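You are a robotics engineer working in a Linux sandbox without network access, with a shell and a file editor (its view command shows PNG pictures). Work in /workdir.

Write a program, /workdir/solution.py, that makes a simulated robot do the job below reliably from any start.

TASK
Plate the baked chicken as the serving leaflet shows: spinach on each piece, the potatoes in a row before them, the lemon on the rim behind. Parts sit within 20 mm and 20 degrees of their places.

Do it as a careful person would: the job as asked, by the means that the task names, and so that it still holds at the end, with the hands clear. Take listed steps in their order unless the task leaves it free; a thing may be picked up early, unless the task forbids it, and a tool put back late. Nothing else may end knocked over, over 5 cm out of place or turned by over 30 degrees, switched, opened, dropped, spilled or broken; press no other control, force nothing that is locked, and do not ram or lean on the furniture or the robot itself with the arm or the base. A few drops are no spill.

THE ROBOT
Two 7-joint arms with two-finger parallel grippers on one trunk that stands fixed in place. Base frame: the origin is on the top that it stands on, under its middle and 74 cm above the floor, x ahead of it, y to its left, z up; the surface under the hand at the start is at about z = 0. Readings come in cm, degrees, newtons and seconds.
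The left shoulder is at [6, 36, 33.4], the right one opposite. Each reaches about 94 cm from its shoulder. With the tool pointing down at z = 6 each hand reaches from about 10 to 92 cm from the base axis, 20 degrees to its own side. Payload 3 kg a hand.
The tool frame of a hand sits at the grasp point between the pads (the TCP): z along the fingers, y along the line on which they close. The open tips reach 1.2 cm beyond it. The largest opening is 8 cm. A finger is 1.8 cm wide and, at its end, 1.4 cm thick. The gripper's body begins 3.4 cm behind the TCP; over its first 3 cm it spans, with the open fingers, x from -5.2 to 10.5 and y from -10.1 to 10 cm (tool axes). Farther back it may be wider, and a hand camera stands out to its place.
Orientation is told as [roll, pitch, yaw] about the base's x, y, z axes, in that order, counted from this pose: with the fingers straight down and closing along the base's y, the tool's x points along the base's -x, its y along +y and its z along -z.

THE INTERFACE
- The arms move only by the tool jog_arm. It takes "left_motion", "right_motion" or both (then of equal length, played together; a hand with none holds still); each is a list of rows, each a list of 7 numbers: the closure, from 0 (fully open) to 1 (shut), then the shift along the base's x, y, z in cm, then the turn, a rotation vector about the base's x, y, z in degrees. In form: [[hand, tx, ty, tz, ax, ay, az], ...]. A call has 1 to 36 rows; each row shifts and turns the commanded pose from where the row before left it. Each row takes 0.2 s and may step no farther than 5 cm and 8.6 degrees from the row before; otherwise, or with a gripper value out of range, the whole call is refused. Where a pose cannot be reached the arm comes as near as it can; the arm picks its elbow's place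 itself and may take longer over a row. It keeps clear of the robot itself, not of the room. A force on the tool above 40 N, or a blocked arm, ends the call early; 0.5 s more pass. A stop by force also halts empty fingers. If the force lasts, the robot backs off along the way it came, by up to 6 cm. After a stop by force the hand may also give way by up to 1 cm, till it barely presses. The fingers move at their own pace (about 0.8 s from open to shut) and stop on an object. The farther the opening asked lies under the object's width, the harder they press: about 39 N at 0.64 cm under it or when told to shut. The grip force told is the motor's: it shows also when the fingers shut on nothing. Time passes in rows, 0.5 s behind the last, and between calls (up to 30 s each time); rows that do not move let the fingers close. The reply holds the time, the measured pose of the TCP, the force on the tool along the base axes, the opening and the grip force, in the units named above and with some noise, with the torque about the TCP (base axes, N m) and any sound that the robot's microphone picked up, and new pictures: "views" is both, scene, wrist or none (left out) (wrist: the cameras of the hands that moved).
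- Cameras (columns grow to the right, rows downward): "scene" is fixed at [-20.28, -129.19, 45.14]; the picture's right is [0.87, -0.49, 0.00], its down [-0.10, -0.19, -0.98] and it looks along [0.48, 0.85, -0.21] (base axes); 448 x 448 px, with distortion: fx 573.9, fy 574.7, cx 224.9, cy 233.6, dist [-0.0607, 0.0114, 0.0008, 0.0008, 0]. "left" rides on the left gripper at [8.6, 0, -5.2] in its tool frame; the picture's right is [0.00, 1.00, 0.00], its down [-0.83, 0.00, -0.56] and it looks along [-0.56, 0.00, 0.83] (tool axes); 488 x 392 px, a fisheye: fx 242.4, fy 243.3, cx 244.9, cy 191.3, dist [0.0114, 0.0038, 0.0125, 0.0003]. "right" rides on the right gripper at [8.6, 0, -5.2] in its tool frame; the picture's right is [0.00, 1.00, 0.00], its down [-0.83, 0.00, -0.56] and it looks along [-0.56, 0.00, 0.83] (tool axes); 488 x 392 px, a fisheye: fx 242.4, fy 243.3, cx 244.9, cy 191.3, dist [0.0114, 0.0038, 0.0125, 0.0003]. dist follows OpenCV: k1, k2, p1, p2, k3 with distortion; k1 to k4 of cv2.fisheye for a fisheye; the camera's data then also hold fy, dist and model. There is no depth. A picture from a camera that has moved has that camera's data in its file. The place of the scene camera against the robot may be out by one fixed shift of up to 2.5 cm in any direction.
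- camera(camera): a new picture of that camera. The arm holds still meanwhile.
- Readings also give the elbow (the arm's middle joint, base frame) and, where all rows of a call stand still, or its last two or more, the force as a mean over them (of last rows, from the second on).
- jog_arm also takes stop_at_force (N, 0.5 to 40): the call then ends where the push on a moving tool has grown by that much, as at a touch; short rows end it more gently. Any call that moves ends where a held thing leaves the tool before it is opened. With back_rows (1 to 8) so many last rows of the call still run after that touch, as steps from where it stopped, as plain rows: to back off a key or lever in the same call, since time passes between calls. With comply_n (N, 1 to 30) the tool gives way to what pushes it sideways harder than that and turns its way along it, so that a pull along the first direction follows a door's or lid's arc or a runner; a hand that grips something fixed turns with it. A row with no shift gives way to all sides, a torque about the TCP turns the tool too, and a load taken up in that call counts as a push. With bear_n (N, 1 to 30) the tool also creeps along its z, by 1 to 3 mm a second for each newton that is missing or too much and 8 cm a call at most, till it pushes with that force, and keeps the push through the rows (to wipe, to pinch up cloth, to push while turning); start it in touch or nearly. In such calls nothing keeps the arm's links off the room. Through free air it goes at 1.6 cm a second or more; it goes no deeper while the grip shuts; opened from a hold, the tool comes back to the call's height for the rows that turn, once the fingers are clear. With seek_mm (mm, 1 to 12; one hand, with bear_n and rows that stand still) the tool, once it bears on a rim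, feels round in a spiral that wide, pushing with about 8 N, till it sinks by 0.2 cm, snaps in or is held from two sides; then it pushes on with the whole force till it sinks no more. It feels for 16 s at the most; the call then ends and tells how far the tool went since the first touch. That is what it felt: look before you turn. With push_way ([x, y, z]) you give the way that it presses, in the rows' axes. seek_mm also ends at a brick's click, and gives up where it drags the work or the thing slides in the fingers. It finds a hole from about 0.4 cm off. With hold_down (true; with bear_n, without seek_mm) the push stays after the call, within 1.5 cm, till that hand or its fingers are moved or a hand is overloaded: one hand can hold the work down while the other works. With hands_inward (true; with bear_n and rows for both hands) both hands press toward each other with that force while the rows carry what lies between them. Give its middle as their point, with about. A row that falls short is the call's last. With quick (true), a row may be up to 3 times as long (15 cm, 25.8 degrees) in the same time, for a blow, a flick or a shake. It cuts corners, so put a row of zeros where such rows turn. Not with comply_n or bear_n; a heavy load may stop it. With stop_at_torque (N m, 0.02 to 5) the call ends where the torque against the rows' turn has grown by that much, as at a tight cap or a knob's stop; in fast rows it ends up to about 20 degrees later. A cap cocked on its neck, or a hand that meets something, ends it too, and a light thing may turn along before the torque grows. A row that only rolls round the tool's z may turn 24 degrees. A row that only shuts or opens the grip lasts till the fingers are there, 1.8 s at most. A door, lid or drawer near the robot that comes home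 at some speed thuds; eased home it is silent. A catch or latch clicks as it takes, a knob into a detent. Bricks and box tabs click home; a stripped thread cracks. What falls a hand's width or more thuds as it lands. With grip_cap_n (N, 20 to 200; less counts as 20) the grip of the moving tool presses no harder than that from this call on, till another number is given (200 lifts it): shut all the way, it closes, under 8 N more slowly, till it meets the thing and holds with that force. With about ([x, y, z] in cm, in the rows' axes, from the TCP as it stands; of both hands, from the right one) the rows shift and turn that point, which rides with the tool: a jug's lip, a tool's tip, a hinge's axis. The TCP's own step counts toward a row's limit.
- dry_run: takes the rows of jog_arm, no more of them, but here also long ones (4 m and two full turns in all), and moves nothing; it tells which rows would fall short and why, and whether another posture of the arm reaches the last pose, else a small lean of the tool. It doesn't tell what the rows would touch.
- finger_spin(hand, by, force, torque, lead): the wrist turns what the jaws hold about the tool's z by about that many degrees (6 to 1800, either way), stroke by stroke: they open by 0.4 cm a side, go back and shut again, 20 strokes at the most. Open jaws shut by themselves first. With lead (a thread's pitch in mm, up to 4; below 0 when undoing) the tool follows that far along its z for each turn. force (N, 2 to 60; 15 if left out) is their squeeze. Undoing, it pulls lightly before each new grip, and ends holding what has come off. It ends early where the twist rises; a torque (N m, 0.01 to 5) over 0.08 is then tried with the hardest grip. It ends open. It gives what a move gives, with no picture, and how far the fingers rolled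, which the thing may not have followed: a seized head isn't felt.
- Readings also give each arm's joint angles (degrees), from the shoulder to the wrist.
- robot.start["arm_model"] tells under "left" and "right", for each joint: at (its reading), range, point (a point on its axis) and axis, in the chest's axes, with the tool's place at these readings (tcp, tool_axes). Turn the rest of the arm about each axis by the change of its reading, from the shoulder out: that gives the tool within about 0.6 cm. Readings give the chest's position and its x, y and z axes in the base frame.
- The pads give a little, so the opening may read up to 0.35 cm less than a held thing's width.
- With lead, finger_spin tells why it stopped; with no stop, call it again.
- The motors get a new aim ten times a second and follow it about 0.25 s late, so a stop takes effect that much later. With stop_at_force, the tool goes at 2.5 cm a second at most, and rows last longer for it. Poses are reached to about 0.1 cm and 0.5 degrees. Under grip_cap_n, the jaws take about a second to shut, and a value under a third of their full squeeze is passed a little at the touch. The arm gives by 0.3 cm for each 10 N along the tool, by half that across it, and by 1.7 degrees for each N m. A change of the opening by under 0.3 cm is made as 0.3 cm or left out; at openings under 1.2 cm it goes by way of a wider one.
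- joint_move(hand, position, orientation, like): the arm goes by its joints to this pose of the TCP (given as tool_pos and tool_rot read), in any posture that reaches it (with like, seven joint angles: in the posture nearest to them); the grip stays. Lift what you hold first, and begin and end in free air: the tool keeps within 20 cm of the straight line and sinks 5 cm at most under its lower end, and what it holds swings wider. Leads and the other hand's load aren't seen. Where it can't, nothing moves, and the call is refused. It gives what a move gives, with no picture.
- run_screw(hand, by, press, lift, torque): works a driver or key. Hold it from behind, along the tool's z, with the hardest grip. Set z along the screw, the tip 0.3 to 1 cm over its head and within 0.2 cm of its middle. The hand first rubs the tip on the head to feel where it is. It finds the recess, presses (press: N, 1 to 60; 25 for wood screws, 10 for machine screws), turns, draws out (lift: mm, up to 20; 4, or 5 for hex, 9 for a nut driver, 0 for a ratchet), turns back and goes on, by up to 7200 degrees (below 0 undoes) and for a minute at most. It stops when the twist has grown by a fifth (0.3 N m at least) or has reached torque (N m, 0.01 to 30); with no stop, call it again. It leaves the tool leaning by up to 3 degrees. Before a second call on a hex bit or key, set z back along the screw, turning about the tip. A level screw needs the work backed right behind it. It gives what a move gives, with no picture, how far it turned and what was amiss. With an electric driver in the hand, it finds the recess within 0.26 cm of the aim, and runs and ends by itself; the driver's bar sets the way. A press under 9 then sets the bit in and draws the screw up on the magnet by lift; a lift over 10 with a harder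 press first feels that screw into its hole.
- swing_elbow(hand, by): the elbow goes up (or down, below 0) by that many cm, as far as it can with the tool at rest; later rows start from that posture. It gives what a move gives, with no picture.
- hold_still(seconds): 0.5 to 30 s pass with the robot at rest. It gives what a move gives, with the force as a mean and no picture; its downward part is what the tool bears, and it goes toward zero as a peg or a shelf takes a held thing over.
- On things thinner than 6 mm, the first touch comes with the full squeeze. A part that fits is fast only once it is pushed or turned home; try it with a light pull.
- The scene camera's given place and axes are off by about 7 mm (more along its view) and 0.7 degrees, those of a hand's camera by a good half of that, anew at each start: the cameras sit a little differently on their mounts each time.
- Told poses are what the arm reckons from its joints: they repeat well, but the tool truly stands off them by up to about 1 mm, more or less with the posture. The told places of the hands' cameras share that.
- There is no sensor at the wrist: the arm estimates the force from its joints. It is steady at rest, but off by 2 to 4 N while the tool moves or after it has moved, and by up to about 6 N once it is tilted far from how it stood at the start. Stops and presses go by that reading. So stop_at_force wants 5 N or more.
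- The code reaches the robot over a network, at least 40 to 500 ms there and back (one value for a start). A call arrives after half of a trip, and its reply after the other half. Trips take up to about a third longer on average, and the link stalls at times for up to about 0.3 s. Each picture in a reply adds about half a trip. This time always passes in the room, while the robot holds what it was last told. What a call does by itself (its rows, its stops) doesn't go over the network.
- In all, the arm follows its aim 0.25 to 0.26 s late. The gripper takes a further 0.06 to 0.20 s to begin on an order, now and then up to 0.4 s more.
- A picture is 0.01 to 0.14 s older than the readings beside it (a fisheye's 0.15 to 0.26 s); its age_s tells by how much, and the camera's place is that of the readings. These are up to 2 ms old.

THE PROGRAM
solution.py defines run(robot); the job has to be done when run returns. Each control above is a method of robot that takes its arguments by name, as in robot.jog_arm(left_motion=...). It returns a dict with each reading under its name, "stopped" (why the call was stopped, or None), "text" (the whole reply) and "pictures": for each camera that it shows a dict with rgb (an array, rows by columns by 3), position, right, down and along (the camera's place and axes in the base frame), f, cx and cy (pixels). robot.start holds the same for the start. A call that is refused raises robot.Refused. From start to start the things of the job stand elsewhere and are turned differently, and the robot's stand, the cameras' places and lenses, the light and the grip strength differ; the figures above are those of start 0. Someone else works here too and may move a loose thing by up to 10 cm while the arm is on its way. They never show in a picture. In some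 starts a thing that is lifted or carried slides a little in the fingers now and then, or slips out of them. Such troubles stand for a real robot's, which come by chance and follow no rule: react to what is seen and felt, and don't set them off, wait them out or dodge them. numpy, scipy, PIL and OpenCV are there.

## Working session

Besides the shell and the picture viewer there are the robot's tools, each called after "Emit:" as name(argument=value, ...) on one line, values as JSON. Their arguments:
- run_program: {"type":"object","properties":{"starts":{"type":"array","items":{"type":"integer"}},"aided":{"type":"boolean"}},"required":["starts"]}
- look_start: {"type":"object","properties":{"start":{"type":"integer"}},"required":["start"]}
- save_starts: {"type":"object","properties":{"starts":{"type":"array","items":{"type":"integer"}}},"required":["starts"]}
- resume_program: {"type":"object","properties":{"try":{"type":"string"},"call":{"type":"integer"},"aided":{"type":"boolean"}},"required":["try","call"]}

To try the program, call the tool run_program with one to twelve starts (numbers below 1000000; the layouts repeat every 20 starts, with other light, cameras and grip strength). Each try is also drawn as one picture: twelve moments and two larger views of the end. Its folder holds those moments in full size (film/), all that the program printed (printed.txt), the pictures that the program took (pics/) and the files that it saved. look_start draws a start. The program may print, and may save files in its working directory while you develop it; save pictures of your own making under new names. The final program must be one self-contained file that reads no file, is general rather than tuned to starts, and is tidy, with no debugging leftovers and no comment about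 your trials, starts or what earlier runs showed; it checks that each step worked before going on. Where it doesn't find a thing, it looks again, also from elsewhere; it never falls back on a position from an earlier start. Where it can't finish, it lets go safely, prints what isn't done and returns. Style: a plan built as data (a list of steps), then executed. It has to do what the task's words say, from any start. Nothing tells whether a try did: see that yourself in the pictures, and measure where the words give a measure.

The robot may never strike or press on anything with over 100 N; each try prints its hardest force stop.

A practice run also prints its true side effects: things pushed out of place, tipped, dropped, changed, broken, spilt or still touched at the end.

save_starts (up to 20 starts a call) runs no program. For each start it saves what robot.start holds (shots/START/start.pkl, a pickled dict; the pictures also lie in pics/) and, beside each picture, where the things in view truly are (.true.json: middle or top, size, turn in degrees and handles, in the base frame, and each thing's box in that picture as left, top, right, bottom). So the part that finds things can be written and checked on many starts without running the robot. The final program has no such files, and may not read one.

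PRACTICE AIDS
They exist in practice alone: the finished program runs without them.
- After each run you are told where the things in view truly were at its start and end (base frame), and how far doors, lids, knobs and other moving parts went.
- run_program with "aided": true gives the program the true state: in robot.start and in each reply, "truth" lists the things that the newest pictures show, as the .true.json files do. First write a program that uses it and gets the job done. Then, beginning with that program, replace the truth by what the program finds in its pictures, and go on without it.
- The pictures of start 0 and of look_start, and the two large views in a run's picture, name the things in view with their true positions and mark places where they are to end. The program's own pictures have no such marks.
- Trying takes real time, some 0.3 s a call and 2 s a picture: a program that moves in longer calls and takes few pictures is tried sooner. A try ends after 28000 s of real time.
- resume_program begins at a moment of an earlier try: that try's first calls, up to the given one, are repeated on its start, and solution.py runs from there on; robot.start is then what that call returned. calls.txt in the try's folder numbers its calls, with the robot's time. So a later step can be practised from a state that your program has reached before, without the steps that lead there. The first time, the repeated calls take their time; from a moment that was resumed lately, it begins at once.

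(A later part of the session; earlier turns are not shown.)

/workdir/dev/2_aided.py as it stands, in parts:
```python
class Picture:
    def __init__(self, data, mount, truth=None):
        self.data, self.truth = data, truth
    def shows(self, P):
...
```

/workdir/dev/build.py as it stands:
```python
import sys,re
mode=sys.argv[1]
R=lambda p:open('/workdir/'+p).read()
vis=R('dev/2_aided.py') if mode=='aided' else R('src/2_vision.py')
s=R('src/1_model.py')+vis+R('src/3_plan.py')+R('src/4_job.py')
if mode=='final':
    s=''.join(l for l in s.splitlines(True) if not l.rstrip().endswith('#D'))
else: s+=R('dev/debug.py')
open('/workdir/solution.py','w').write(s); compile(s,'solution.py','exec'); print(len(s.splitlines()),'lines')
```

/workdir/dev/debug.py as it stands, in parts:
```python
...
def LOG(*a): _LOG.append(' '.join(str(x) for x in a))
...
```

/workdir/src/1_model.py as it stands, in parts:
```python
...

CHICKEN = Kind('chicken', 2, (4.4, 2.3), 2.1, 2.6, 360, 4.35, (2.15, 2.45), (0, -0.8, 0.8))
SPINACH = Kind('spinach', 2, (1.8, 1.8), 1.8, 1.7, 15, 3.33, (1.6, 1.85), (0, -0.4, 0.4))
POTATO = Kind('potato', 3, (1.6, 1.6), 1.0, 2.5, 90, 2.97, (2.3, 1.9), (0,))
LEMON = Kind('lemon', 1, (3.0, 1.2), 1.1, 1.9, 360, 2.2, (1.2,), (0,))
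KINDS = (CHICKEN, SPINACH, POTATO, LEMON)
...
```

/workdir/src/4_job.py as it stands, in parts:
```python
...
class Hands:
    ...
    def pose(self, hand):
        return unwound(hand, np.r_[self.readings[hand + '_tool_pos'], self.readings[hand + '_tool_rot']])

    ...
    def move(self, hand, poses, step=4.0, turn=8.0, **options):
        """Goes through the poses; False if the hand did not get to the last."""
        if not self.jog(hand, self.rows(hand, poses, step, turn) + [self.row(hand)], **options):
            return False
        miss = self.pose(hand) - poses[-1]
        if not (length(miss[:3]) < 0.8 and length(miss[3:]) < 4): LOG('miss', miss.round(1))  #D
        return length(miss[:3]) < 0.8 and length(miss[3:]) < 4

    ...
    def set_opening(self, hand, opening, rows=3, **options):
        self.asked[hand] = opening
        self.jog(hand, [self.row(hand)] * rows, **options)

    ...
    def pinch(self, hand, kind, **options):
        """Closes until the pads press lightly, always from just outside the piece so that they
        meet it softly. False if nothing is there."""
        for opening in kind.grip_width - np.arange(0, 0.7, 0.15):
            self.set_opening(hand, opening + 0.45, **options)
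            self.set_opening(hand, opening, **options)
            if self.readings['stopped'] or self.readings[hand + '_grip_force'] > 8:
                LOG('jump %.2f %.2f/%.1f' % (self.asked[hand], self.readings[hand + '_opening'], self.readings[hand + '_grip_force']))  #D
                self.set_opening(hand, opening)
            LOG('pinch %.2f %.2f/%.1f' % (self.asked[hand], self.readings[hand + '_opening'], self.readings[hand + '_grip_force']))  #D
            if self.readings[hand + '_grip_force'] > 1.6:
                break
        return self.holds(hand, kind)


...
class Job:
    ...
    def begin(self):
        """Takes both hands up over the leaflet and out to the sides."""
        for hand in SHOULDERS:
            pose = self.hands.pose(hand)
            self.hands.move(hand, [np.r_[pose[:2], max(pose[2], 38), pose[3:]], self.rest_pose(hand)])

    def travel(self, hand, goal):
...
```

```bash
cd /workdir; for d in runs/004* runs/005* runs/006* runs/007* runs/008* runs/009* runs/010* runs/011*; do echo "== $d"; grep -a '^T' $d/printed.txt | sed "s/np.float64//g; s/[()']//g" | cut -c1-190 | head -16; done
```

```text
== runs/004_start2
== runs/005_start7
== runs/006_start0
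== runs/007_start11
== runs/008_start11
== runs/009_start8
== runs/010_start8
T dy 0 z 1.63 off 0 tilt 0 0 bear 10 [2.2, 2.32/3/z1.62/11] -> 2.30/3 3.5, 0.0, 0 HELD
T dy 0 z 1.64 off 0 tilt 0 0 bear 25 [1.9, 2.99/1/z1.64/1] -> 1.94/0 1.3, 0.0, 0 
T dy 0 z 1.63 off 0 tilt 0 0 bear 15 [0, 2.14/19/z1.62/16] -> 2.11/19 3.4, 0.0, 0 HELD
T dy 0 z 1.97 off 0.1 tilt 7 0 bear 0 [2.0, 1.98/0/z1.97/0, 1.6, 1.78/8/z2.00/0] -> 1.57/0 1.3, 0.0, 0 
T dy 0 z 2.23 off 0.2 tilt 13 0 bear 0 [0, 1.06/18/z2.54/9] -> 0.79/19 1.3, -1.0, 2 
T dy 90 z 1.65 off -1.2 tilt 0 0 bear 10 [5.8, 5.71/1/z1.64/7] -> 5.69/0 1.3, -26.0, 1 
T dy 90 z 1.65 off -1.1 tilt 0 0 bear 20 [5.6, 5.60/0/z1.60/21] -> 5.56/0 1.3, -34.0, 1 
T dy 90 z 1.84 off -1.0 tilt 0 0 bear 0 [5.7, 5.78/3/z1.89/2] -> 5.65/0 1.3, 0.0, 1 
T dy 90 z 1.96 off -0.85 tilt 0 0 bear 0 [5.5, 5.60/4/z2.07/4] -> 5.47/0 1.3, 1.0, 1 
T dy 90 z 2.06 off -0.3 tilt 0 0 bear 0 [5.5, 5.54/4/z2.11/4] -> 5.38/0 1.3, 0.0, 1 
T dy 90 z 1.83 off -0.5 tilt 0 0 bear 0 [0, 5.06/17/z2.33/17] -> 0.00/13 1.3, 0.0, 1 
T dy 90 z 2.96 off -0.8 tilt -25 0 bear 0 [5.7, 5.74/0/z2.95/0] -> 5.74/0 1.3, 0.0, 1 
T dy 90 z 1.88 off -0.4 tilt 25 0 bear 0 [5.7, 5.76/0/z1.88/0] -> 5.76/0 1.3, -7.0, 1 
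== runs/011_start19
```

```bash
cd /workdir; cat > dev/slips.py <<'E'
import pickle,glob,sys,numpy as np
from scipy.spatial.transform import Rotation as R
for d in sorted(glob.glob('runs/%s*'%sys.argv[1])):
    S=pickle.load(open(d+'/shots.pkl','rb')); L=open(d+'/log.txt').read().split('\n'); o=[]
    for i,s in enumerate(S):
        if s['tag']=='hover' and S[i-1]['tag']=='pre':
            p=s['pose']; A=R.from_euler('xyz',p[3:],degrees=True).as_matrix()
            t=min([t for t in s['truth'] if t['size'][0]<10],key=lambda t:np.linalg.norm(np.array(t['centre'])-p[:3]))
            q=S[i-1]['pose']; B=R.from_euler('xyz',q[3:],degrees=True).as_matrix(); tk=q[:3]-6*B[:,2]
            u=min([u for u in S[i-1]['truth'] if u['name']==t['name']],key=lambda u:np.linalg.norm(np.array(u['centre'])-tk))
            d1=(np.array(t['centre'])-p[:3])@A-(np.array(u['centre'])-tk)@B
            o.append('%s%s t%d'%(t['name'].split()[1][0],str(d1.round(1)).replace(' ',',').replace(',,',',').replace('0.','.'),t['tilt']))
    print(d[-2:],' '.join(o))
E
python3 dev/slips.py 022; grep -h -B3 '^lost' runs/022_start4[179]/log.txt | cut -c1-140
```

```text
40 c[-.1,-.2,-.,] t0 c[-.1,.,,.,] t0 s[,.,-.1,-.,] t0 s[-.,,.1,-.2] t0 p[-.2,.,-.,] t0 p[-.1,.,-.1] t0 p[-.1,-.,,.1] t0 w[.1,.3,.,] t29
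41 c[-.,-.,.] t1 c[-.,.,-.] t0 s[-.,-.,.] t1 s[-.,,.1,-.,] t1 p[,.2,-.,,.,] t0 p[,.,.,-.] t1 p[,.,,.1,-.1] t0 w[,.1,.,-.1] t8
42 c[-.,-.,,.1] t0 c[,.,,.1,-.1] t0 s[,.,-.,-.1] t1 s[-.1,-.2,-.1] t0 p[,.1,-.,-.,] t0 p[.1,.,.,] t0 p[-.,,.1,-.1] t0 w[.3,.1,.,] t6
43 c[.,.1,.1] t0 c[,.,,.1,-.,] t1 s[,.,-.1,-.,] t0 s[-.1,.,-.1] t0 p[.1,.,.,] t0 p[,.,-.,-.1] t0 p[,.,-.,-.] t0 w[-.1,.,,.1] t7
44 c[-.1,-.,,.,] t0 c[-.2,-.1,-.,] t1 s[-.1,-.,-.,] t0 s[,.1,-.,-.1] t1 p[,.1,-.,-.1] t0 p[-.1,-.,,.,] t1 p[-.,-.2,-.,] t1 w[-.,,.,,.1] t6
45 c[.1,.,.,] t0 c[,.,-.,-.] t1 s[,.2,-.,-.1] t0 s[,.1,.,-.1] t0 p[,.1,-.,,.,] t0 p[-.,-.,.] t0 p[,.1,-.1,-.1] t0 w[-.1,.2,.,] t6
46 c[-.,.,-.] t0 c[.1,.1,.,] t1 s[,.1,.1,-.1] t0 s[-.,,.,-.1] t0 p[-.1,-.,,.,] t1 p[-.1,-.,-.1] t0 p[,.,-.,-.1] t0 w[.,.,.2] t8
47 c[,.1,-.1,.,] t0 c[-.,,.,,.1] t0 s[,.1,-.1,-.1] t1 s[-.,,.,-.1] t0 p[.,.1,.,] t0 p[,.1,-.1,.,] t1 p[,.,,.1,-.1] t0
48 c[-.1,.,,.,] t0 c[-.,-.1,-.1] t0 s[.1,.,.,] t0 s[,.1,.1,-.,] t0 p[-.1,-.,-.,] t0 p[,.1,-.1,-.1] t0 p[,.,-.2,.1] t0 w[-.3,-.1,.1] t6
49 c[-.,,.1,-.1] t0 c[-.,,.,,.2] t1 s[-.,,.,-.5] t0 s[.1,.,.1] t0 p[-.,-.,-.2] t0 p[,.,,.1,-.,] t1 p[,.1,.,-.,] t1 w[.1,.,.1] t6
stop stopped in row 3 (left hand): the held thing left the tool; the comman [32.3 25.7  2.7  0.3  9.7 -6.7]
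jump 4.35 4.08/28.9
pinch 4.35 4.10/27.3
lost 4.4 0.0
--
stop stopped in row 8 (right hand): the force on the tool changed by as muc [ 43.8 -29.    1.7  -0.2   0.  126.9]
pinch 2.20 2.32/3.7
stop stopped in row 8 (right hand): the held thing left the tool; the comma [ 45.7 -11.5   4.9  -5.    0.  103.9]
lost 2.21 0.1
--
jump 2.97 3.02/2.5
pinch 2.97 3.08/3.7
stop stopped in row 3 (right hand): the held thing left the tool; the comma [ 31.9 -31.4   6.6   0.1  20.2  40.3]
lost 2.94 0.0
--
stop stopped in row 9 (right hand): the force on the tool changed by as muc [ 3.830e+01 -2.860e+01  1.600e+00  0.000e+00 -1.000e-01  1.319e+
pinch 2.20 2.34/2.5
stop stopped in row 3 (right hand): the held thing left the tool; the comma [ 3.680e+01 -2.400e+01  7.200e+00  1.000e-01  0.000e+00  1.318e+
lost 2.22 0.0
--
jump 2.20 2.30/2.4
pinch 2.20 2.30/3.5
stop stopped in row 6 (right hand): the held thing left the tool; the comma [ 36.9 -28.4   4.5   0.    0.  125.6]
lost 2.18 0.0
```

```bash
cd /workdir; python3 - <<'E'
p='src/1_model.py'; s=open(p).read()
s=s.replace("360, 4.35,","360, 4.25,").replace("15, 3.33,","15, 3.24,").replace("90, 2.97,","90, 2.86,").replace("360, 2.2, (1.2,)","360, 2.1, (1.2,)")
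open(p,'w').write(s)
p='src/4_job.py'; s=open(p).read()
s=s.replace("""            self.set_opening(hand, opening + 0.45, **options)
""","""            self.set_opening(hand, opening + 0.6, **options)
""").replace("> 1.6:","> 2.5:")
s=s.replace("""            pose = self.hands.pose(hand)
            self.hands.move(hand, [np.r_[pose[:2], max(pose[2], 38)""","""            pose = self.hands.pose(hand)
            self.hands.set_opening(hand, 0.0); LOG('fmax', self.hands.readings[hand + '_grip_force'], self.hands.readings[hand + '_opening']); self.hands.asked[hand] = 8.0  #D
            self.hands.move(hand, [np.r_[pose[:2], max(pose[2], 38)""")
open(p,'w').write(s)
p='dev/2_aided.py'; s=open(p).read()
s=s.replace("self.data, self.truth = data, truth","self.data, self.truth = data, [t for t in truth if t['centre'][2]>-5]")
open(p,'w').write(s)
E
python3 dev/build.py aided
cat > dev/grips.sh <<'E'
for d in runs/$1*; do echo -n "${d##*start} "; grep -v '^  \[' $d/log.txt | awk '/^fmax/{printf "F%s ", $2} / (left|right) (pinch|cage|press)/{printf "\n%s%s: ", $0 ~ /chicken/?"C":($0~/spinach/?"S":($0~/potato/?"P":"L")), $0~/slide/?"~":""; next} /^stop.*held/{printf "H%s ", $5; next} /^stop.*limit/{printf "LIM "; next} /^pinch/{printf "%s ", $3} /^lost/{printf "LOST "} /^gone/{printf "GONE "} /^no/{printf "%s ", $1}' | tr '\n' '|'; echo; done
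E
```

```text
871 lines
```

Emit:
run_program(starts=[50,51,52,53,54,55,56,57,58,59], aided=true)

```text
start 50: the program ran to its end; ended at 405 s after 225 calls; force stops 0; side effects: none; picture: runs/025_start50/film.png
truly, at the start (base frame, cm): flowered serving plate middle [28.6, 4.0, 1.1], turned -88.0 degrees; baked chicken piece middle [26.8, 33.9, 1.7], turned 179.0 degrees; creamed spinach clump middle [39.2, 31.7, 1.3], turned -102.0 degrees; baked chicken piece middle [27.3, 27.3, 1.7], turned 7.0 degrees; creamed spinach clump middle [36.2, 26.5, 1.3], turned 87.0 degrees; roast potato middle [24.8, -21.8, 1.7], turned -87.0 degrees; roast potato middle [31.8, -21.9, 1.7], turned -7.0 degrees; lemon wedge middle [40.7, -23.0, 1.3], turned -124.0 degrees; serving leaflet middle [57.3, 3.0, 13.3], turned -90.0 degrees; steel tray middle [32.0, -24.9, 0.6], turned -87.0 degrees; small foil-lined pan middle [32.3, 31.5, 1.8], turned -90.0 degrees
truly, at the end (base frame, cm): flowered serving plate middle [28.6, 4.0, 1.1], turned -88.0 degrees; baked chicken piece middle [31.2, 0.6, 2.0], turned 2.0 degrees; creamed spinach clump middle [30.9, 7.4, 4.1], turned -88.0 degrees; baked chicken piece middle [31.0, 7.5, 2.0], turned 2.0 degrees; creamed spinach clump middle [31.1, 0.6, 4.1], turned 92.0 degrees; roast potato middle [24.8, 7.4, 1.9], turned 3.0 degrees; roast potato middle [25.0, 0.3, 1.9], turned 1.0 degrees; roast potato middle [23.7, 3.9, 1.9], turned 2.0 degrees; lemon wedge middle [38.9, 4.2, 2.9], turned -88.0 degrees
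c 2.5,-3.5/0 c 2.5,3.4/0 s 2.4,-3.5/0 s 2.4,3.3/0 p -3.7,3.5/1 p -3.7,-3.6/-1 p -4.9,0.1/0 l 10.3,-0.2/0 | pics 50 cpu 6 {'stop': 1}
Not done: nothing

start 51: the program ran to its end; ended at 348 s after 233 calls; force stops 0; side effects: none; picture: runs/025_start51/film.png
truly, at the start (base frame, cm): flowered serving plate middle [35.7, -8.6, 1.1], turned -90.0 degrees; baked chicken piece middle [32.3, 25.7, 1.7], turned -7.0 degrees; creamed spinach clump middle [43.0, 27.4, 1.3], turned 38.0 degrees; baked chicken piece middle [32.3, 17.3, 1.7], turned 7.0 degrees; creamed spinach clump middle [41.0, 13.7, 1.3], turned -110.0 degrees; roast potato middle [28.0, -29.0, 1.7], turned 103.0 degrees; roast potato middle [31.9, -36.5, 1.7], turned -50.0 degrees; roast potato middle [36.3, -28.5, 1.7], turned -104.0 degrees; lemon wedge middle [43.2, -31.3, 1.3], turned 164.0 degrees; serving leaflet middle [63.1, -8.3, 13.3], turned -91.0 degrees; steel tray middle [36.4, -33.0, 0.6], turned -90.0 degrees; small foil-lined pan middle [37.3, 21.5, 1.8], turned -90.0 degrees
truly, at the end (base frame, cm): flowered serving plate middle [35.7, -8.6, 1.1], turned -90.0 degrees; baked chicken piece middle [37.9, -13.8, 2.1], turned 10.0 degrees; creamed spinach clump middle [37.9, -13.4, 4.2], turned 53.0 degrees; baked chicken piece middle [38.3, -9.2, 1.9], turned -6.0 degrees; creamed spinach clump middle [38.4, -5.2, 1.5], turned -135.0 degrees; roast potato middle [31.7, -4.8, 1.9], turned 89.0 degrees; roast potato middle [31.9, -12.3, 1.9], turned -90.0 degrees; roast potato middle [30.5, -8.6, 1.9], turned -90.0 degrees; lemon wedge middle [46.0, -8.6, 2.9], turned -90.0 degrees
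c 2.2,-5.2/10 s 2.2,-4.8/-7 s 2.7,3.4/0 p -4.0,3.8/-1 p -3.8,-3.7/0 p -5.2,0.0/0 l 10.3,0.0/0 | pics 62 cpu 31 {'stop': 2, 'jump': 5, 'no': 16}
Not done: right chicken, left chicken

start 52: the program ran to its end; ended at 378 s after 249 calls; force stops 0; side effects: none; picture: runs/025_start52/film.png
truly, at the start (base frame, cm): flowered serving plate middle [34.4, 6.3, 1.1], turned -90.0 degrees; baked chicken piece middle [32.3, 40.7, 1.7], turned -7.0 degrees; creamed spinach clump middle [43.7, 29.2, 1.3], turned 27.0 degrees; baked chicken piece middle [32.3, 32.3, 1.7], turned 7.0 degrees; creamed spinach clump middle [45.9, 48.6, 0.9], turned 69.0 degrees; roast potato middle [30.7, -14.1, 1.7], turned -95.0 degrees; roast potato middle [32.6, -21.3, 1.7], turned -55.0 degrees; roast potato middle [39.0, -13.5, 1.7], turned 167.0 degrees; lemon wedge middle [44.7, -24.0, 1.3], turned 127.0 degrees; serving leaflet middle [63.2, 5.5, 13.3], turned -90.0 degrees; small foil-lined pan middle [37.3, 36.5, 1.8], turned -90.0 degrees; steel tray middle [37.4, -18.1, 0.6], turned -95.0 degrees
truly, at the end (base frame, cm): flowered serving plate middle [34.4, 6.3, 1.1], turned -90.0 degrees; baked chicken piece middle [37.1, 9.7, 2.0], turned 0.0 degrees; creamed spinach clump middle [36.8, 3.0, 4.2], turned 46.0 degrees; baked chicken piece middle [37.1, 2.8, 2.0], turned 0.0 degrees; creamed spinach clump middle [37.2, 9.7, 4.2], turned 45.0 degrees; roast potato middle [30.5, 2.5, 1.9], turned -89.0 degrees; roast potato middle [30.5, 10.1, 1.9], turned -90.0 degrees; roast potato middle [29.3, 6.3, 1.9], turned 180.0 degrees; lemon wedge middle [44.8, 6.0, 2.9], turned -90.0 degrees
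c 2.7,-3.5/0 c 2.7,3.4/0 s 2.4,-3.3/1 s 2.8,3.4/0 p -3.9,3.8/0 p -3.9,-3.8/1 p -5.1,0.0/0 l 10.4,-0.3/0 | pics 56 cpu 8 {'stop': 2, 'lost': 1, 'gone': 1}
Not done: nothing

start 53: the program ran to its end; ended at 394 s after 235 calls; force stops 0; side effects: none; picture: runs/025_start53/film.png
truly, at the start (base frame, cm): flowered serving plate middle [34.8, 7.0, 1.1], turned -84.0 degrees; baked chicken piece middle [32.3, 40.7, 1.7], turned -7.0 degrees; creamed spinach clump middle [48.2, 39.6, 1.3], turned -126.0 degrees; baked chicken piece middle [32.3, 32.3, 1.7], turned 7.0 degrees; creamed spinach clump middle [43.9, 30.1, 1.3], turned 56.0 degrees; roast potato middle [30.3, -14.5, 1.7], turned -90.0 degrees; roast potato middle [32.8, -21.5, 1.7], turned -50.0 degrees; roast potato middle [37.3, -15.0, 1.7], turned -10.0 degrees; lemon wedge middle [45.5, -13.6, 1.3], turned 63.0 degrees; serving leaflet middle [63.1, 6.7, 13.3], turned -90.0 degrees; small foil-lined pan middle [37.3, 36.5, 1.8], turned -90.0 degrees; steel tray middle [37.3, -18.0, 0.6], turned -90.0 degrees
truly, at the end (base frame, cm): flowered serving plate middle [34.8, 7.0, 1.1], turned -84.0 degrees; baked chicken piece middle [37.1, 10.7, 2.0], turned 6.0 degrees; creamed spinach clump middle [37.0, 10.7, 4.2], turned -129.0 degrees; baked chicken piece middle [37.8, 3.9, 2.0], turned 6.0 degrees; creamed spinach clump middle [37.8, 4.0, 4.2], turned 51.0 degrees; roast potato middle [31.3, 2.8, 1.9], turned -84.0 degrees; roast potato middle [30.5, 10.4, 1.9], turned -85.0 degrees; roast potato middle [29.6, 6.5, 1.9], turned 6.0 degrees; lemon wedge middle [45.1, 8.1, 2.9], turned -84.0 degrees
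c 2.7,-3.4/0 c 2.7,3.4/0 s 2.7,-3.3/0 s 2.6,3.4/0 p -3.9,3.8/-1 p -3.9,-3.8/0 p -5.2,0.0/0 l 10.4,0.0/0 | pics 52 cpu 6 {'stop': 1}
Not done: nothing

start 54: the program ran to its end; ended at 321 s after 204 calls; force stops 0; side effects: none; picture: runs/025_start54/film.png
truly, at the start (base frame, cm): flowered serving plate middle [29.4, -5.9, 1.1], turned -94.0 degrees; baked chicken piece middle [27.3, 25.7, 1.7], turned -7.0 degrees; creamed spinach clump middle [41.4, 23.7, 1.3], turned 59.0 degrees; baked chicken piece middle [27.3, 17.3, 1.7], turned 7.0 degrees; creamed spinach clump middle [43.2, 17.0, 1.3], turned -14.0 degrees; roast potato middle [25.3, -29.5, 1.7], turned -90.0 degrees; roast potato middle [27.0, -35.1, 1.7], turned -6.0 degrees; roast potato middle [32.3, -30.0, 1.7], turned -10.0 degrees; lemon wedge middle [38.7, -33.1, 1.3], turned -144.0 degrees; serving leaflet middle [57.3, -7.0, 13.3], turned -90.0 degrees; steel tray middle [32.3, -33.0, 0.6], turned -90.0 degrees; small foil-lined pan middle [32.3, 21.5, 1.8], turned -90.0 degrees
truly, at the end (base frame, cm): flowered serving plate middle [29.4, -5.9, 1.1], turned -94.0 degrees; baked chicken piece middle [31.8, -9.6, 2.0], turned -4.0 degrees; creamed spinach clump middle [31.8, -9.6, 4.2], turned 42.0 degrees; baked chicken piece middle [32.2, -2.7, 2.0], turned -5.0 degrees; creamed spinach clump middle [32.3, -2.7, 4.2], turned -4.0 degrees; roast potato middle [26.1, -2.0, 1.9], turned 86.0 degrees; roast potato middle [25.4, -9.2, 1.9], turned -6.0 degrees; roast potato middle [24.5, -5.7, 1.9], turned 82.0 degrees; lemon wedge middle [39.8, -6.6, 2.9], turned -94.0 degrees
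c 2.7,-3.5/0 c 2.6,3.4/-1 s 2.7,-3.5/1 s 2.7,3.4/0 p -3.6,3.7/0 p -3.8,-3.6/-2 p -4.9,-0.1/-4 l 10.4,0.0/0 | pics 46 cpu 5 {'stop': 4, 'jump': 7}
Not done: nothing

start 55: the program ran to its end; ended at 408 s after 219 calls; force stops 0; side effects: none; picture: runs/025_start55/film.png
truly, at the start (base frame, cm): flowered serving plate middle [30.5, -3.0, 1.1], turned -83.0 degrees; baked chicken piece middle [27.3, 30.7, 1.7], turned -7.0 degrees; creamed spinach clump middle [39.5, 33.4, 1.3], turned 63.0 degrees; baked chicken piece middle [27.3, 22.3, 1.7], turned 7.0 degrees; creamed spinach clump middle [38.4, 18.9, 1.3], turned -109.0 degrees; roast potato middle [23.2, -29.2, 1.7], turned -79.0 degrees; roast potato middle [28.1, -37.2, 1.7], turned -76.0 degrees; roast potato middle [30.2, -28.4, 1.7], turned 1.0 degrees; lemon wedge middle [39.0, -26.5, 1.3], turned 97.0 degrees; serving leaflet middle [57.6, -1.7, 13.3], turned -90.0 degrees; small foil-lined pan middle [32.3, 26.5, 1.8], turned -90.0 degrees; steel tray middle [30.7, -31.3, 0.6], turned -79.0 degrees
truly, at the end (base frame, cm): flowered serving plate middle [30.5, -3.0, 1.1], turned -83.0 degrees; baked chicken piece middle [33.3, -6.2, 2.0], turned 9.0 degrees; creamed spinach clump middle [33.5, -6.3, 4.2], turned 52.0 degrees; baked chicken piece middle [32.6, 0.7, 2.0], turned 7.0 degrees; creamed spinach clump middle [32.7, 0.7, 4.2], turned -128.0 degrees; roast potato middle [25.6, -3.6, 1.9], turned 7.0 degrees; roast potato middle [26.1, 0.1, 1.9], turned -178.0 degrees; roast potato middle [27.4, -7.0, 1.9], turned 2.0 degrees; lemon wedge middle [40.7, -1.7, 2.9], turned -83.0 degrees
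c 2.4,-3.5/2 c 2.5,3.4/0 s 2.6,-3.6/0 s 2.6,3.4/0 p -4.0,3.6/-5 p -3.6,-3.6/-5 p -4.9,0.0/0 l 10.3,0.0/0 | pics 51 cpu 6 {'stop': 1, 'gone': 1}
Not done: nothing

start 56: the program ran to its end; ended at 546 s after 309 calls; force stops 0; side effects: none; picture: runs/025_start56/film.png
truly, at the start (base frame, cm): flowered serving plate middle [35.1, -8.5, 1.1], turned -89.0 degrees; baked chicken piece middle [32.3, 25.7, 1.7], turned -7.0 degrees; creamed spinach clump middle [40.4, 27.3, 1.3], turned 87.0 degrees; baked chicken piece middle [32.3, 17.3, 1.7], turned 7.0 degrees; creamed spinach clump middle [44.9, 18.1, 1.3], turned -87.0 degrees; roast potato middle [29.9, -31.8, 1.7], turned -87.0 degrees; roast potato middle [32.8, -38.7, 1.7], turned -47.0 degrees; roast potato middle [37.0, -32.0, 1.7], turned -7.0 degrees; lemon wedge middle [46.3, -35.7, 1.3], turned -57.0 degrees; serving leaflet middle [62.3, -7.0, 13.3], turned -90.0 degrees; steel tray middle [37.1, -35.0, 0.6], turned -87.0 degrees; small foil-lined pan middle [37.3, 21.5, 1.8], turned -90.0 degrees
truly, at the end (base frame, cm): flowered serving plate middle [35.1, -8.4, 1.1], turned -88.0 degrees; baked chicken piece middle [37.5, -4.9, 2.0], turned 1.0 degrees; creamed spinach clump middle [38.0, -12.0, 4.2], turned 91.0 degrees; baked chicken piece middle [37.9, -11.9, 2.0], turned 1.0 degrees; creamed spinach clump middle [37.4, -5.0, 4.2], turned -88.0 degrees; roast potato middle [31.1, -4.8, 1.9], turned 92.0 degrees; roast potato middle [31.2, -12.4, 1.9], turned -88.0 degrees; roast potato middle [30.0, -8.5, 1.9], turned 2.0 degrees; lemon wedge middle [45.5, -8.2, 2.9], turned -88.0 degrees
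c 2.7,-3.6/-1 c 2.5,3.4/-1 s 2.8,-3.7/-1 s 2.4,3.3/0 p -3.9,3.7/0 p -4.0,-3.9/0 p -5.1,0.1/0 l 10.4,-0.2/0 | pics 66 cpu 8 {'stop': 7, 'lost': 3, 'gone': 1}
Not done: nothing

start 57: the program ran to its end; ended at 356 s after 205 calls; force stops 0; side effects: pl potato0 broken; picture: runs/025_start57/film.png
truly, at the start (base frame, cm): flowered serving plate middle [28.0, -1.3, 1.1], turned -98.0 degrees; baked chicken piece middle [27.3, 30.7, 1.7], turned -7.0 degrees; creamed spinach clump middle [35.9, 28.4, 1.3], turned 156.0 degrees; baked chicken piece middle [27.3, 22.3, 1.7], turned 7.0 degrees; creamed spinach clump middle [38.5, 22.5, 1.3], turned -20.0 degrees; roast potato middle [25.6, -26.6, 1.7], turned -93.0 degrees; roast potato middle [27.7, -33.7, 1.7], turned -53.0 degrees; roast potato middle [32.5, -27.5, 1.7], turned -13.0 degrees; lemon wedge middle [39.3, -28.1, 1.3], turned -147.0 degrees; serving leaflet middle [57.3, -2.0, 13.3], turned -90.0 degrees; small foil-lined pan middle [32.3, 26.5, 1.8], turned -90.0 degrees; steel tray middle [32.4, -30.5, 0.6], turned -93.0 degrees
truly, at the end (base frame, cm): flowered serving plate middle [28.0, -1.3, 1.1], turned -98.0 degrees; baked chicken piece middle [30.1, -5.1, 2.0], turned -8.0 degrees; creamed spinach clump middle [30.2, -5.1, 4.2], turned 172.0 degrees; baked chicken piece middle [31.3, 1.7, 2.0], turned -8.0 degrees; creamed spinach clump middle [31.2, 1.6, 4.2], turned -6.0 degrees; roast potato middle [24.8, 2.8, 1.9], turned 83.0 degrees; roast potato middle [23.8, -4.4, 1.9], turned 81.0 degrees; roast potato middle [23.1, -0.6, 1.9], turned 81.0 degrees; lemon wedge middle [38.2, -2.7, 2.9], turned -98.0 degrees
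c 2.6,-3.5/0 c 2.9,3.4/0 s 2.7,-3.5/0 s 2.8,3.3/2 p -3.7,3.6/1 p -3.7,-3.7/-1 p -4.9,0.0/-1 l 10.3,0.0/0 | pics 46 cpu 4 {'stop': 4, 'jump': 3}
Not done: nothing

start 58: the program ran to its end; ended at 420 s after 267 calls; force stops 0; side effects: none; picture: runs/025_start58/film.png
truly, at the start (base frame, cm): flowered serving plate middle [36.5, 2.6, 1.1], turned -86.0 degrees; baked chicken piece middle [32.3, 35.7, 1.7], turned -7.0 degrees; creamed spinach clump middle [41.2, 32.9, 1.3], turned 1.0 degrees; baked chicken piece middle [32.3, 27.3, 1.7], turned 7.0 degrees; creamed spinach clump middle [42.0, 24.0, 1.3], turned 113.0 degrees; roast potato middle [28.9, -22.8, 1.7], turned -86.0 degrees; roast potato middle [31.9, -29.7, 1.7], turned -46.0 degrees; roast potato middle [35.9, -22.9, 1.7], turned -6.0 degrees; lemon wedge middle [43.6, -23.3, 1.3], turned -138.0 degrees; serving leaflet middle [63.4, 3.2, 13.3], turned -90.0 degrees; small foil-lined pan middle [37.3, 31.5, 1.8], turned -90.0 degrees; steel tray middle [36.1, -25.8, 0.6], turned -86.0 degrees
truly, at the end (base frame, cm): flowered serving plate middle [36.5, 2.6, 1.1], turned -86.0 degrees; baked chicken piece middle [39.4, -0.6, 2.0], turned 4.0 degrees; creamed spinach clump middle [39.1, -0.5, 4.2], turned 3.0 degrees; baked chicken piece middle [39.0, 6.3, 2.0], turned 4.0 degrees; creamed spinach clump middle [38.9, 6.4, 4.2], turned 95.0 degrees; roast potato middle [32.5, 6.3, 1.9], turned -83.0 degrees; roast potato middle [31.0, 3.6, 2.2], turned 59.0 degrees; roast potato middle [33.5, -1.6, 1.9], turned -86.0 degrees; lemon wedge middle [44.1, -15.0, 0.9], turned -143.0 degrees
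c 2.7,-3.4/0 c 2.8,3.5/0 s 2.4,-3.3/-1 s 2.7,3.6/1 p -3.7,4.0/3 p -3.3,-4.0/0 p -5.4,1.4/-35 | pics 77 cpu 19 {'stop': 5, 'jump': 6, 'lost': 2, 'gone': 1, 'no': 30}
Not done: middle potato, lemon

start 59: the program ran to its end; ended at 413 s after 234 calls; force stops 0; side effects: none; picture: runs/025_start59/film.png
truly, at the start (base frame, cm): flowered serving plate middle [35.5, -6.8, 1.1], turned -99.0 degrees; baked chicken piece middle [30.2, 28.9, 1.7], turned 174.0 degrees; creamed spinach clump middle [45.6, 27.3, 1.3], turned -81.0 degrees; baked chicken piece middle [32.3, 17.3, 1.7], turned 7.0 degrees; creamed spinach clump middle [47.7, 14.0, 1.3], turned 149.0 degrees; roast potato middle [31.1, -27.7, 1.7], turned -96.0 degrees; roast potato middle [32.8, -36.5, 1.7], turned -50.0 degrees; roast potato middle [37.3, -30.0, 1.7], turned -10.0 degrees; lemon wedge middle [44.8, -28.0, 1.3], turned 45.0 degrees; steel tray middle [37.3, -33.0, 0.6], turned -90.0 degrees; serving leaflet middle [62.3, -7.0, 13.3], turned -90.0 degrees; small foil-lined pan middle [37.3, 21.5, 1.8], turned -90.0 degrees
truly, at the end (base frame, cm): flowered serving plate middle [35.5, -6.8, 1.1], turned -99.0 degrees; baked chicken piece middle [38.7, -3.8, 2.0], turned -10.0 degrees; creamed spinach clump middle [37.7, -10.6, 4.2], turned -98.0 degrees; baked chicken piece middle [37.6, -10.6, 2.0], turned -9.0 degrees; creamed spinach clump middle [38.7, -3.9, 4.2], turned 170.0 degrees; roast potato middle [32.4, -2.7, 1.9], turned -9.0 degrees; roast potato middle [30.9, -9.9, 1.9], turned -8.0 degrees; roast potato middle [30.4, -6.0, 1.9], turned -9.0 degrees; lemon wedge middle [45.6, -8.4, 2.9], turned -99.0 degrees
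c 2.7,-3.4/0 c 2.7,3.5/-1 s 2.8,-3.4/1 s 2.7,3.4/-1 p -3.7,3.6/0 p -4.1,-3.8/1 p -5.2,-0.0/0 l 10.2,-0.0/0 | pics 52 cpu 15 {'stop': 2}
Not done: nothing
```

```bash
cd /workdir; bash dev/grips.sh 025; python3 dev/slips.py 025
```

```text
50 F28.0 F28.3 |C~: 4.39/7.0 |C: 4.45/6.1 |C: 4.42/7.8 |S: 3.40/6.9 |S: 3.33/4.8 |P: 2.96/7.4 |P: 2.96/7.9 |P: 3.03/5.4 |L~: |L: 2.24/7.7 
51 F32.1 F33.2 |C: 4.39/9.6 |C: 4.37/11.5 |S: 3.36/9.1 |S: 3.30/7.8 |P: 2.92/7.7 |P: 2.97/6.2 |P: H3 2.95/6.5 |L: 2.21/9.1 noplan noplan noplan noplan noplan noplan noplan noplan noplan noplan noplan noplan noplan noplan noplan noplan 
52 F14.4 F16.9 |C: 4.42/5.1 |C: 4.42/5.0 |S: 3.36/3.4 |S~: 3.39/3.0 |S: 3.42/5.1 |P: 3.04/3.3 |P: 3.04/3.4 |P: GONE |P: 3.04/3.3 |L~: |L: 2.27/5.0 H3 LOST |L: 2.30/4.4 
53 F20.4 F21.0 |C: 4.42/6.7 |C: 4.42/7.1 |S: 3.38/6.3 |S: 3.38/6.3 |P: 2.96/5.7 |P: 2.94/6.9 |P: 2.94/7.4 |L~: |L~: |L~: |L: 2.26/7.6 
54 F30.1 F31.5 |C: 4.38/8.9 |C: 4.35/10.9 |S: 3.36/9.4 |S: H3 3.24/2.6 |P: H3 2.88/3.1 |P: H3 2.88/2.6 |P: 2.94/7.3 |L: 2.22/10.0 
55 F14.8 F14.8 |C: 4.42/5.8 |C: 4.42/6.0 |S: 3.36/3.0 |S: 3.33/4.5 |P: GONE |P: 2.98/6.3 |P: 3.01/5.9 |P: 2.98/5.2 |L~: |L: 2.27/7.3 
56 F20.5 F19.1 |C: GONE |C: 4.40/7.4 H6 LOST |C: 4.42/6.0 |C~: 4.40/7.4 |C: 4.40/6.9 H18 LOST |C~: |C~: |C: 4.40/6.5 H4 LOST |C: 4.40/6.3 |S: 3.34/4.1 H4 |S: 3.39/6.9 |P: 2.97/6.8 |P: 2.97/5.8 |P: 2.97/6.1 |L~: |L: 2.27/7.7 
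57 F25.6 F25.0 |C: 4.39/6.3 |C: 4.37/8.7 |S: 3.31/6.4 |S: 3.33/4.2 |P: H3 2.85/1.0 H3 2.74/0.2 2.65/4.3 |P: 2.99/5.5 |P: 2.97/6.3 |L: 2.23/7.7 
58 F25.3 F23.8 |C: 4.38/8.9 |C: 4.40/8.4 |S: 3.36/8.7 |S: 3.32/6.3 |P: H3 2.88/1.1 2.76/3.5 |P: GONE |P: H3 2.60/24.0 |P: 2.94/7.9 H12 LOST noplan noplan noplan noplan noplan noplan noplan |L: 2.18/7.0 H5 LOST noplan noplan noplan noplan noplan noplan noplan noplan noplan noplan noplan noplan noplan noplan noplan noplan noplan noplan noplan noplan noplan noplan noplan 
59 F16.7 F16.7 |C: 4.46/6.1 |C~: |C: 4.46/5.4 |S: 3.42/4.8 |S~: |S: 3.44/4.7 |P: 3.00/6.2 |P: 3.00/5.6 |P: 3.00/5.0 |L~: |L: 2.27/5.9 
50 c[,.2,-.,,.,] t0 c[-.1,.,-.1] t1 s[,.1,-.1,-.1] t0 s[-.,-.1,-.,] t1 p[,.1,.1,-.1] t0 p[,.1,.,-.2] t0 p[-.1,-.,,.,] t1 w[-.2,-.,,.,] t6
51 c[-.1,-.1,.1] t0 c[-.,-.1,.1] t1 s[-.,,.1,-.,] t0 s[-.1,-.,-.1] t0 p[,.,-.1,-.1] t1 p[,.1,-.,-.1] t1 p[-.1,-.1,-.1] t1 w[-.1,-.,,.,] t6
52 c[,.1,-.1,.1] t0 c[.,.1,.,] t0 s[,.,,.1,-.1] t1 s[,.,-.1,.,] t1 p[,.1,-.,-.1] t0 p[,.1,-.1,-.1] t1 p[,.1,-.1,-.1] t1 w[-.2,-.2,.1] t6
53 c[-.,-.1,-.1] t0 c[-.,-.,,.1] t1 s[,.1,.1,-.,] t1 s[,.,-.2,-.1] t1 p[-.1,.,-.,] t0 p[,.1,.,-.1] t1 p[,.,-.,-.] t0 w[-.1,-.,,.1] t6
54 c[-.1,-.,-.,] t1 c[-.1,-.1,-.,] t0 s[,.,-.1,-.1] t0 s[-.1,-.2,.,] t0 p[-.1,-.,-.,] t0 p[-.,,.,-.1] t0 p[,.,.,-.] t0 w[-.,-.1,.1] t6
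55 c[-.1,-.1,-.,] t1 c[-.1,-.1,-.1] t0 s[,.,,.1,-.1] t1 s[-.1,.1,-.1] t0 p[,.1,.1,-.1] t3 p[,.,-.1,.,] t0 p[,.,,.1,-.1] t0 w[-.,,.1,.1] t6
56 c[.1,.,.,] t1 c[-.,,.,-.1] t4 s[.,.,.1] t0 s[,.1,-.,-.,] t0 p[,.1,-.,,.,] t0 p[-.1,-.,,.1] t0 p[-.,,.1,-.,] t1 w[-.2,-.2,-.1] t2
57 c[-.,.,-.] t0 c[.,.1,.1] t0 s[,.1,.,-.,] t0 s[-.,-.1,-.1] t0 p[,.1,-.1,-.,] t0 p[,.,.,-.] t0 p[-.1,.,,.,] t1 w[.,.1,.1] t6
58 c[,.,.,-.] t0 c[,.1,-.,-.1] t0 s[,.,,.1,-.,] t0 s[-.2,.,-.,] t1 p[-.,-.1,-.,] t0 p[,.2,-.,,.1] t0
59 c[,.,-.,-.1] t1 c[-.1,-.,,.1] t1 s[,.,.,-.] t0 s[,.1,-.,-.,] t1 p[,.,.,-.] t0 p[-.,-.,-.1] t0 p[,.,-.,,.1] t0 w[,.1,.1,-.,] t11
```

```bash
cd /workdir; for s in 54 57 58; do echo "== $s"; grep -v '^  \[' runs/025_start$s/log.txt | grep -v noplan | sed -n '/potato/,$p' | cut -c1-140 | sed 's/stopped in //; s/the held thing left the tool; the comman*/HELD/'; done; python3 - <<'E'
import pickle,numpy as np
for st in (51,52,55,56,58):
    S=pickle.load(open('/workdir/runs/025_start%d/shots.pkl'%st,'rb')); last={}
    print('==',st)
    for i,s in enumerate(S):
        for t in s['truth']:
            k=t.get('id') or t.get('body') or t['name']
            if t['size'][0]>10 and t['centre'][2]>-5:
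                c=np.array(t['centre'][:2])
                if k in last and np.linalg.norm(c-last[k])>.25: print(i,s['tag'],k,last[k],c)
                last[k]=c
print(S[5]['truth'][0])
E
```

```text
== 54
left potato right pinch  [ 25.3 -29.5   2.7   0.   28.    0. ] [ 25.6  -1.7   3.2   0.   28.  176. ] 4.1000000000000005
stop row 3 (right hand): HELD [ 25.3 -29.5   2.7  -0.2  28.1  -0.2]
jump 2.86 2.88/3.5
pinch 2.86 2.88/3.1
put 2.88/3.1
right potato right pinch  [ 27.  -35.1   2.7   0.   20.   -6. ] [25.  -9.5  3.2  0.  20.  -4. ] 4.6
stop row 3 (right hand): HELD [ 27.  -35.1   2.7  -0.1  20.   -6.1]
jump 2.86 2.85/0.0
pinch 2.86 2.88/2.6
put 2.88/1.5
middle potato right pinch  [ 32.3 -30.    2.7   0.   10.  -10. ] [24.1 -5.5  3.2  0.  10.  86. ] 4.6
pinch 2.86 2.94/7.3
put 2.94/7.0
lemon right pinch  [ 38.7 -33.1   1.6  -0.    0.   36. ] [39.6 -6.6  3.2 -6.4  0.  86. ] 3.8
stop row 9 (right hand): the force on the tool changed by as muc [ 38.7 -33.    1.6   0.    0.1  36.1]
jump 2.10 2.22/9.6
pinch 2.10 2.22/10.0
put 2.22/9.3
== 57
left potato right pinch  [ 25.6 -26.6   2.7   0.   20.   -3. ] [ 24.5   3.1   3.2   0.   20.  172. ] 4.6
stop row 3 (right hand): HELD [ 25.6 -26.7   2.8   0.1  19.9  -3. ]
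jump 2.86 2.83/0.0
pinch 2.86 2.85/1.0
stop row 3 (right hand): HELD [ 25.6 -26.7   2.8   0.1  19.9  -3. ]
jump 2.71 2.44/24.7
pinch 2.71 2.74/0.2
pinch 2.56 2.65/4.3
put 2.65/4.0
right potato right pinch  [ 27.7 -33.7   2.7   0.   20.   37. ] [ 23.4  -4.6   3.2   0.   20.  172. ] 4.6
pinch 2.86 2.99/5.5
put 2.99/5.5
middle potato right pinch  [ 32.5 -27.5   2.7   0.   10.  -13. ] [22.8 -0.6  3.2  0.  10.  82. ] 4.6
pinch 2.86 2.97/6.3
put 2.97/6.8
lemon right pinch  [ 39.3 -28.1   1.6  -0.    0.   33. ] [38.2 -2.7  3.2 -6.4  0.  82. ] 3.8
stop row 8 (right hand): the force on the tool changed by as muc [ 39.3 -28.1   1.6   0.    0.2  33.1]
pinch 2.10 2.23/7.7
put 2.23/7.3
== 58
left potato right pinch  [ 28.9 -22.8   2.7   0.   10.    4. ] [32.1  6.2  2.9  0.  10.   4. ] 4.6
stop row 3 (right hand): HELD [ 29.  -22.8   2.7  -0.1   9.9   4.2]
jump 2.86 3.84/0.1
pinch 2.86 2.88/1.1
pinch 2.71 2.76/3.5
put 2.76/4.4
right potato right pinch  [ 31.9 -29.7   2.7   0.   10.   44. ] [32.7 -1.6  2.9  0.  10.   4. ] 4.6
gone
right potato right pinch  [ 35.9 -22.9   2.7   0.    0.   84. ] [32.7 -1.6  2.9  0.   0.   4. ] 4.6
stop row 3 (right hand): HELD [ 35.9 -22.9   2.7   0.   -0.2  84.2]
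jump 2.86 2.60/24.4
pinch 2.86 2.60/24.0
put 2.60/23.7
middle potato right pinch  [ 38.  -26.4   2.7   0.    0.   47. ] [31.2  2.2  2.9  0.   0.  94. ] 4.6
jump 2.86 2.94/8.3
pinch 2.86 2.94/7.9
stop row 12 (right hand): the held thing left the tool; the comm [28.4 -1.1 10.9 -0.3 -0.4 47.3]
lost 2.84 0.0
lemon right pinch  [ 43.6 -23.3   1.6  -0.    0.   42. ] [46.7  3.3  3.2 -6.4  0.  94. ] 3.8
stop row 8 (right hand): the force on the tool changed by as muc [ 43.6 -23.3   1.6   0.2   0.2  42.3]
pinch 2.10 2.18/7.0
stop row 5 (right hand): HELD [ 44.8 -12.4   5.3  -2.3   0.2  63.4]
lost 1.98 0.0
== 51
== 52
51 lost steel tray [ 37.4 -18.1] [ 37.5 -17.8]
== 55
== 56
== 58
{'name': 'flowered serving plate', 'centre': [36.5, 2.6, 1.1], 'size': [26.8, 26.8, 2.3], 'yaw': -86.0, 'tilt': 0, 'foot_top_z': [0.0, 2.3]}
```

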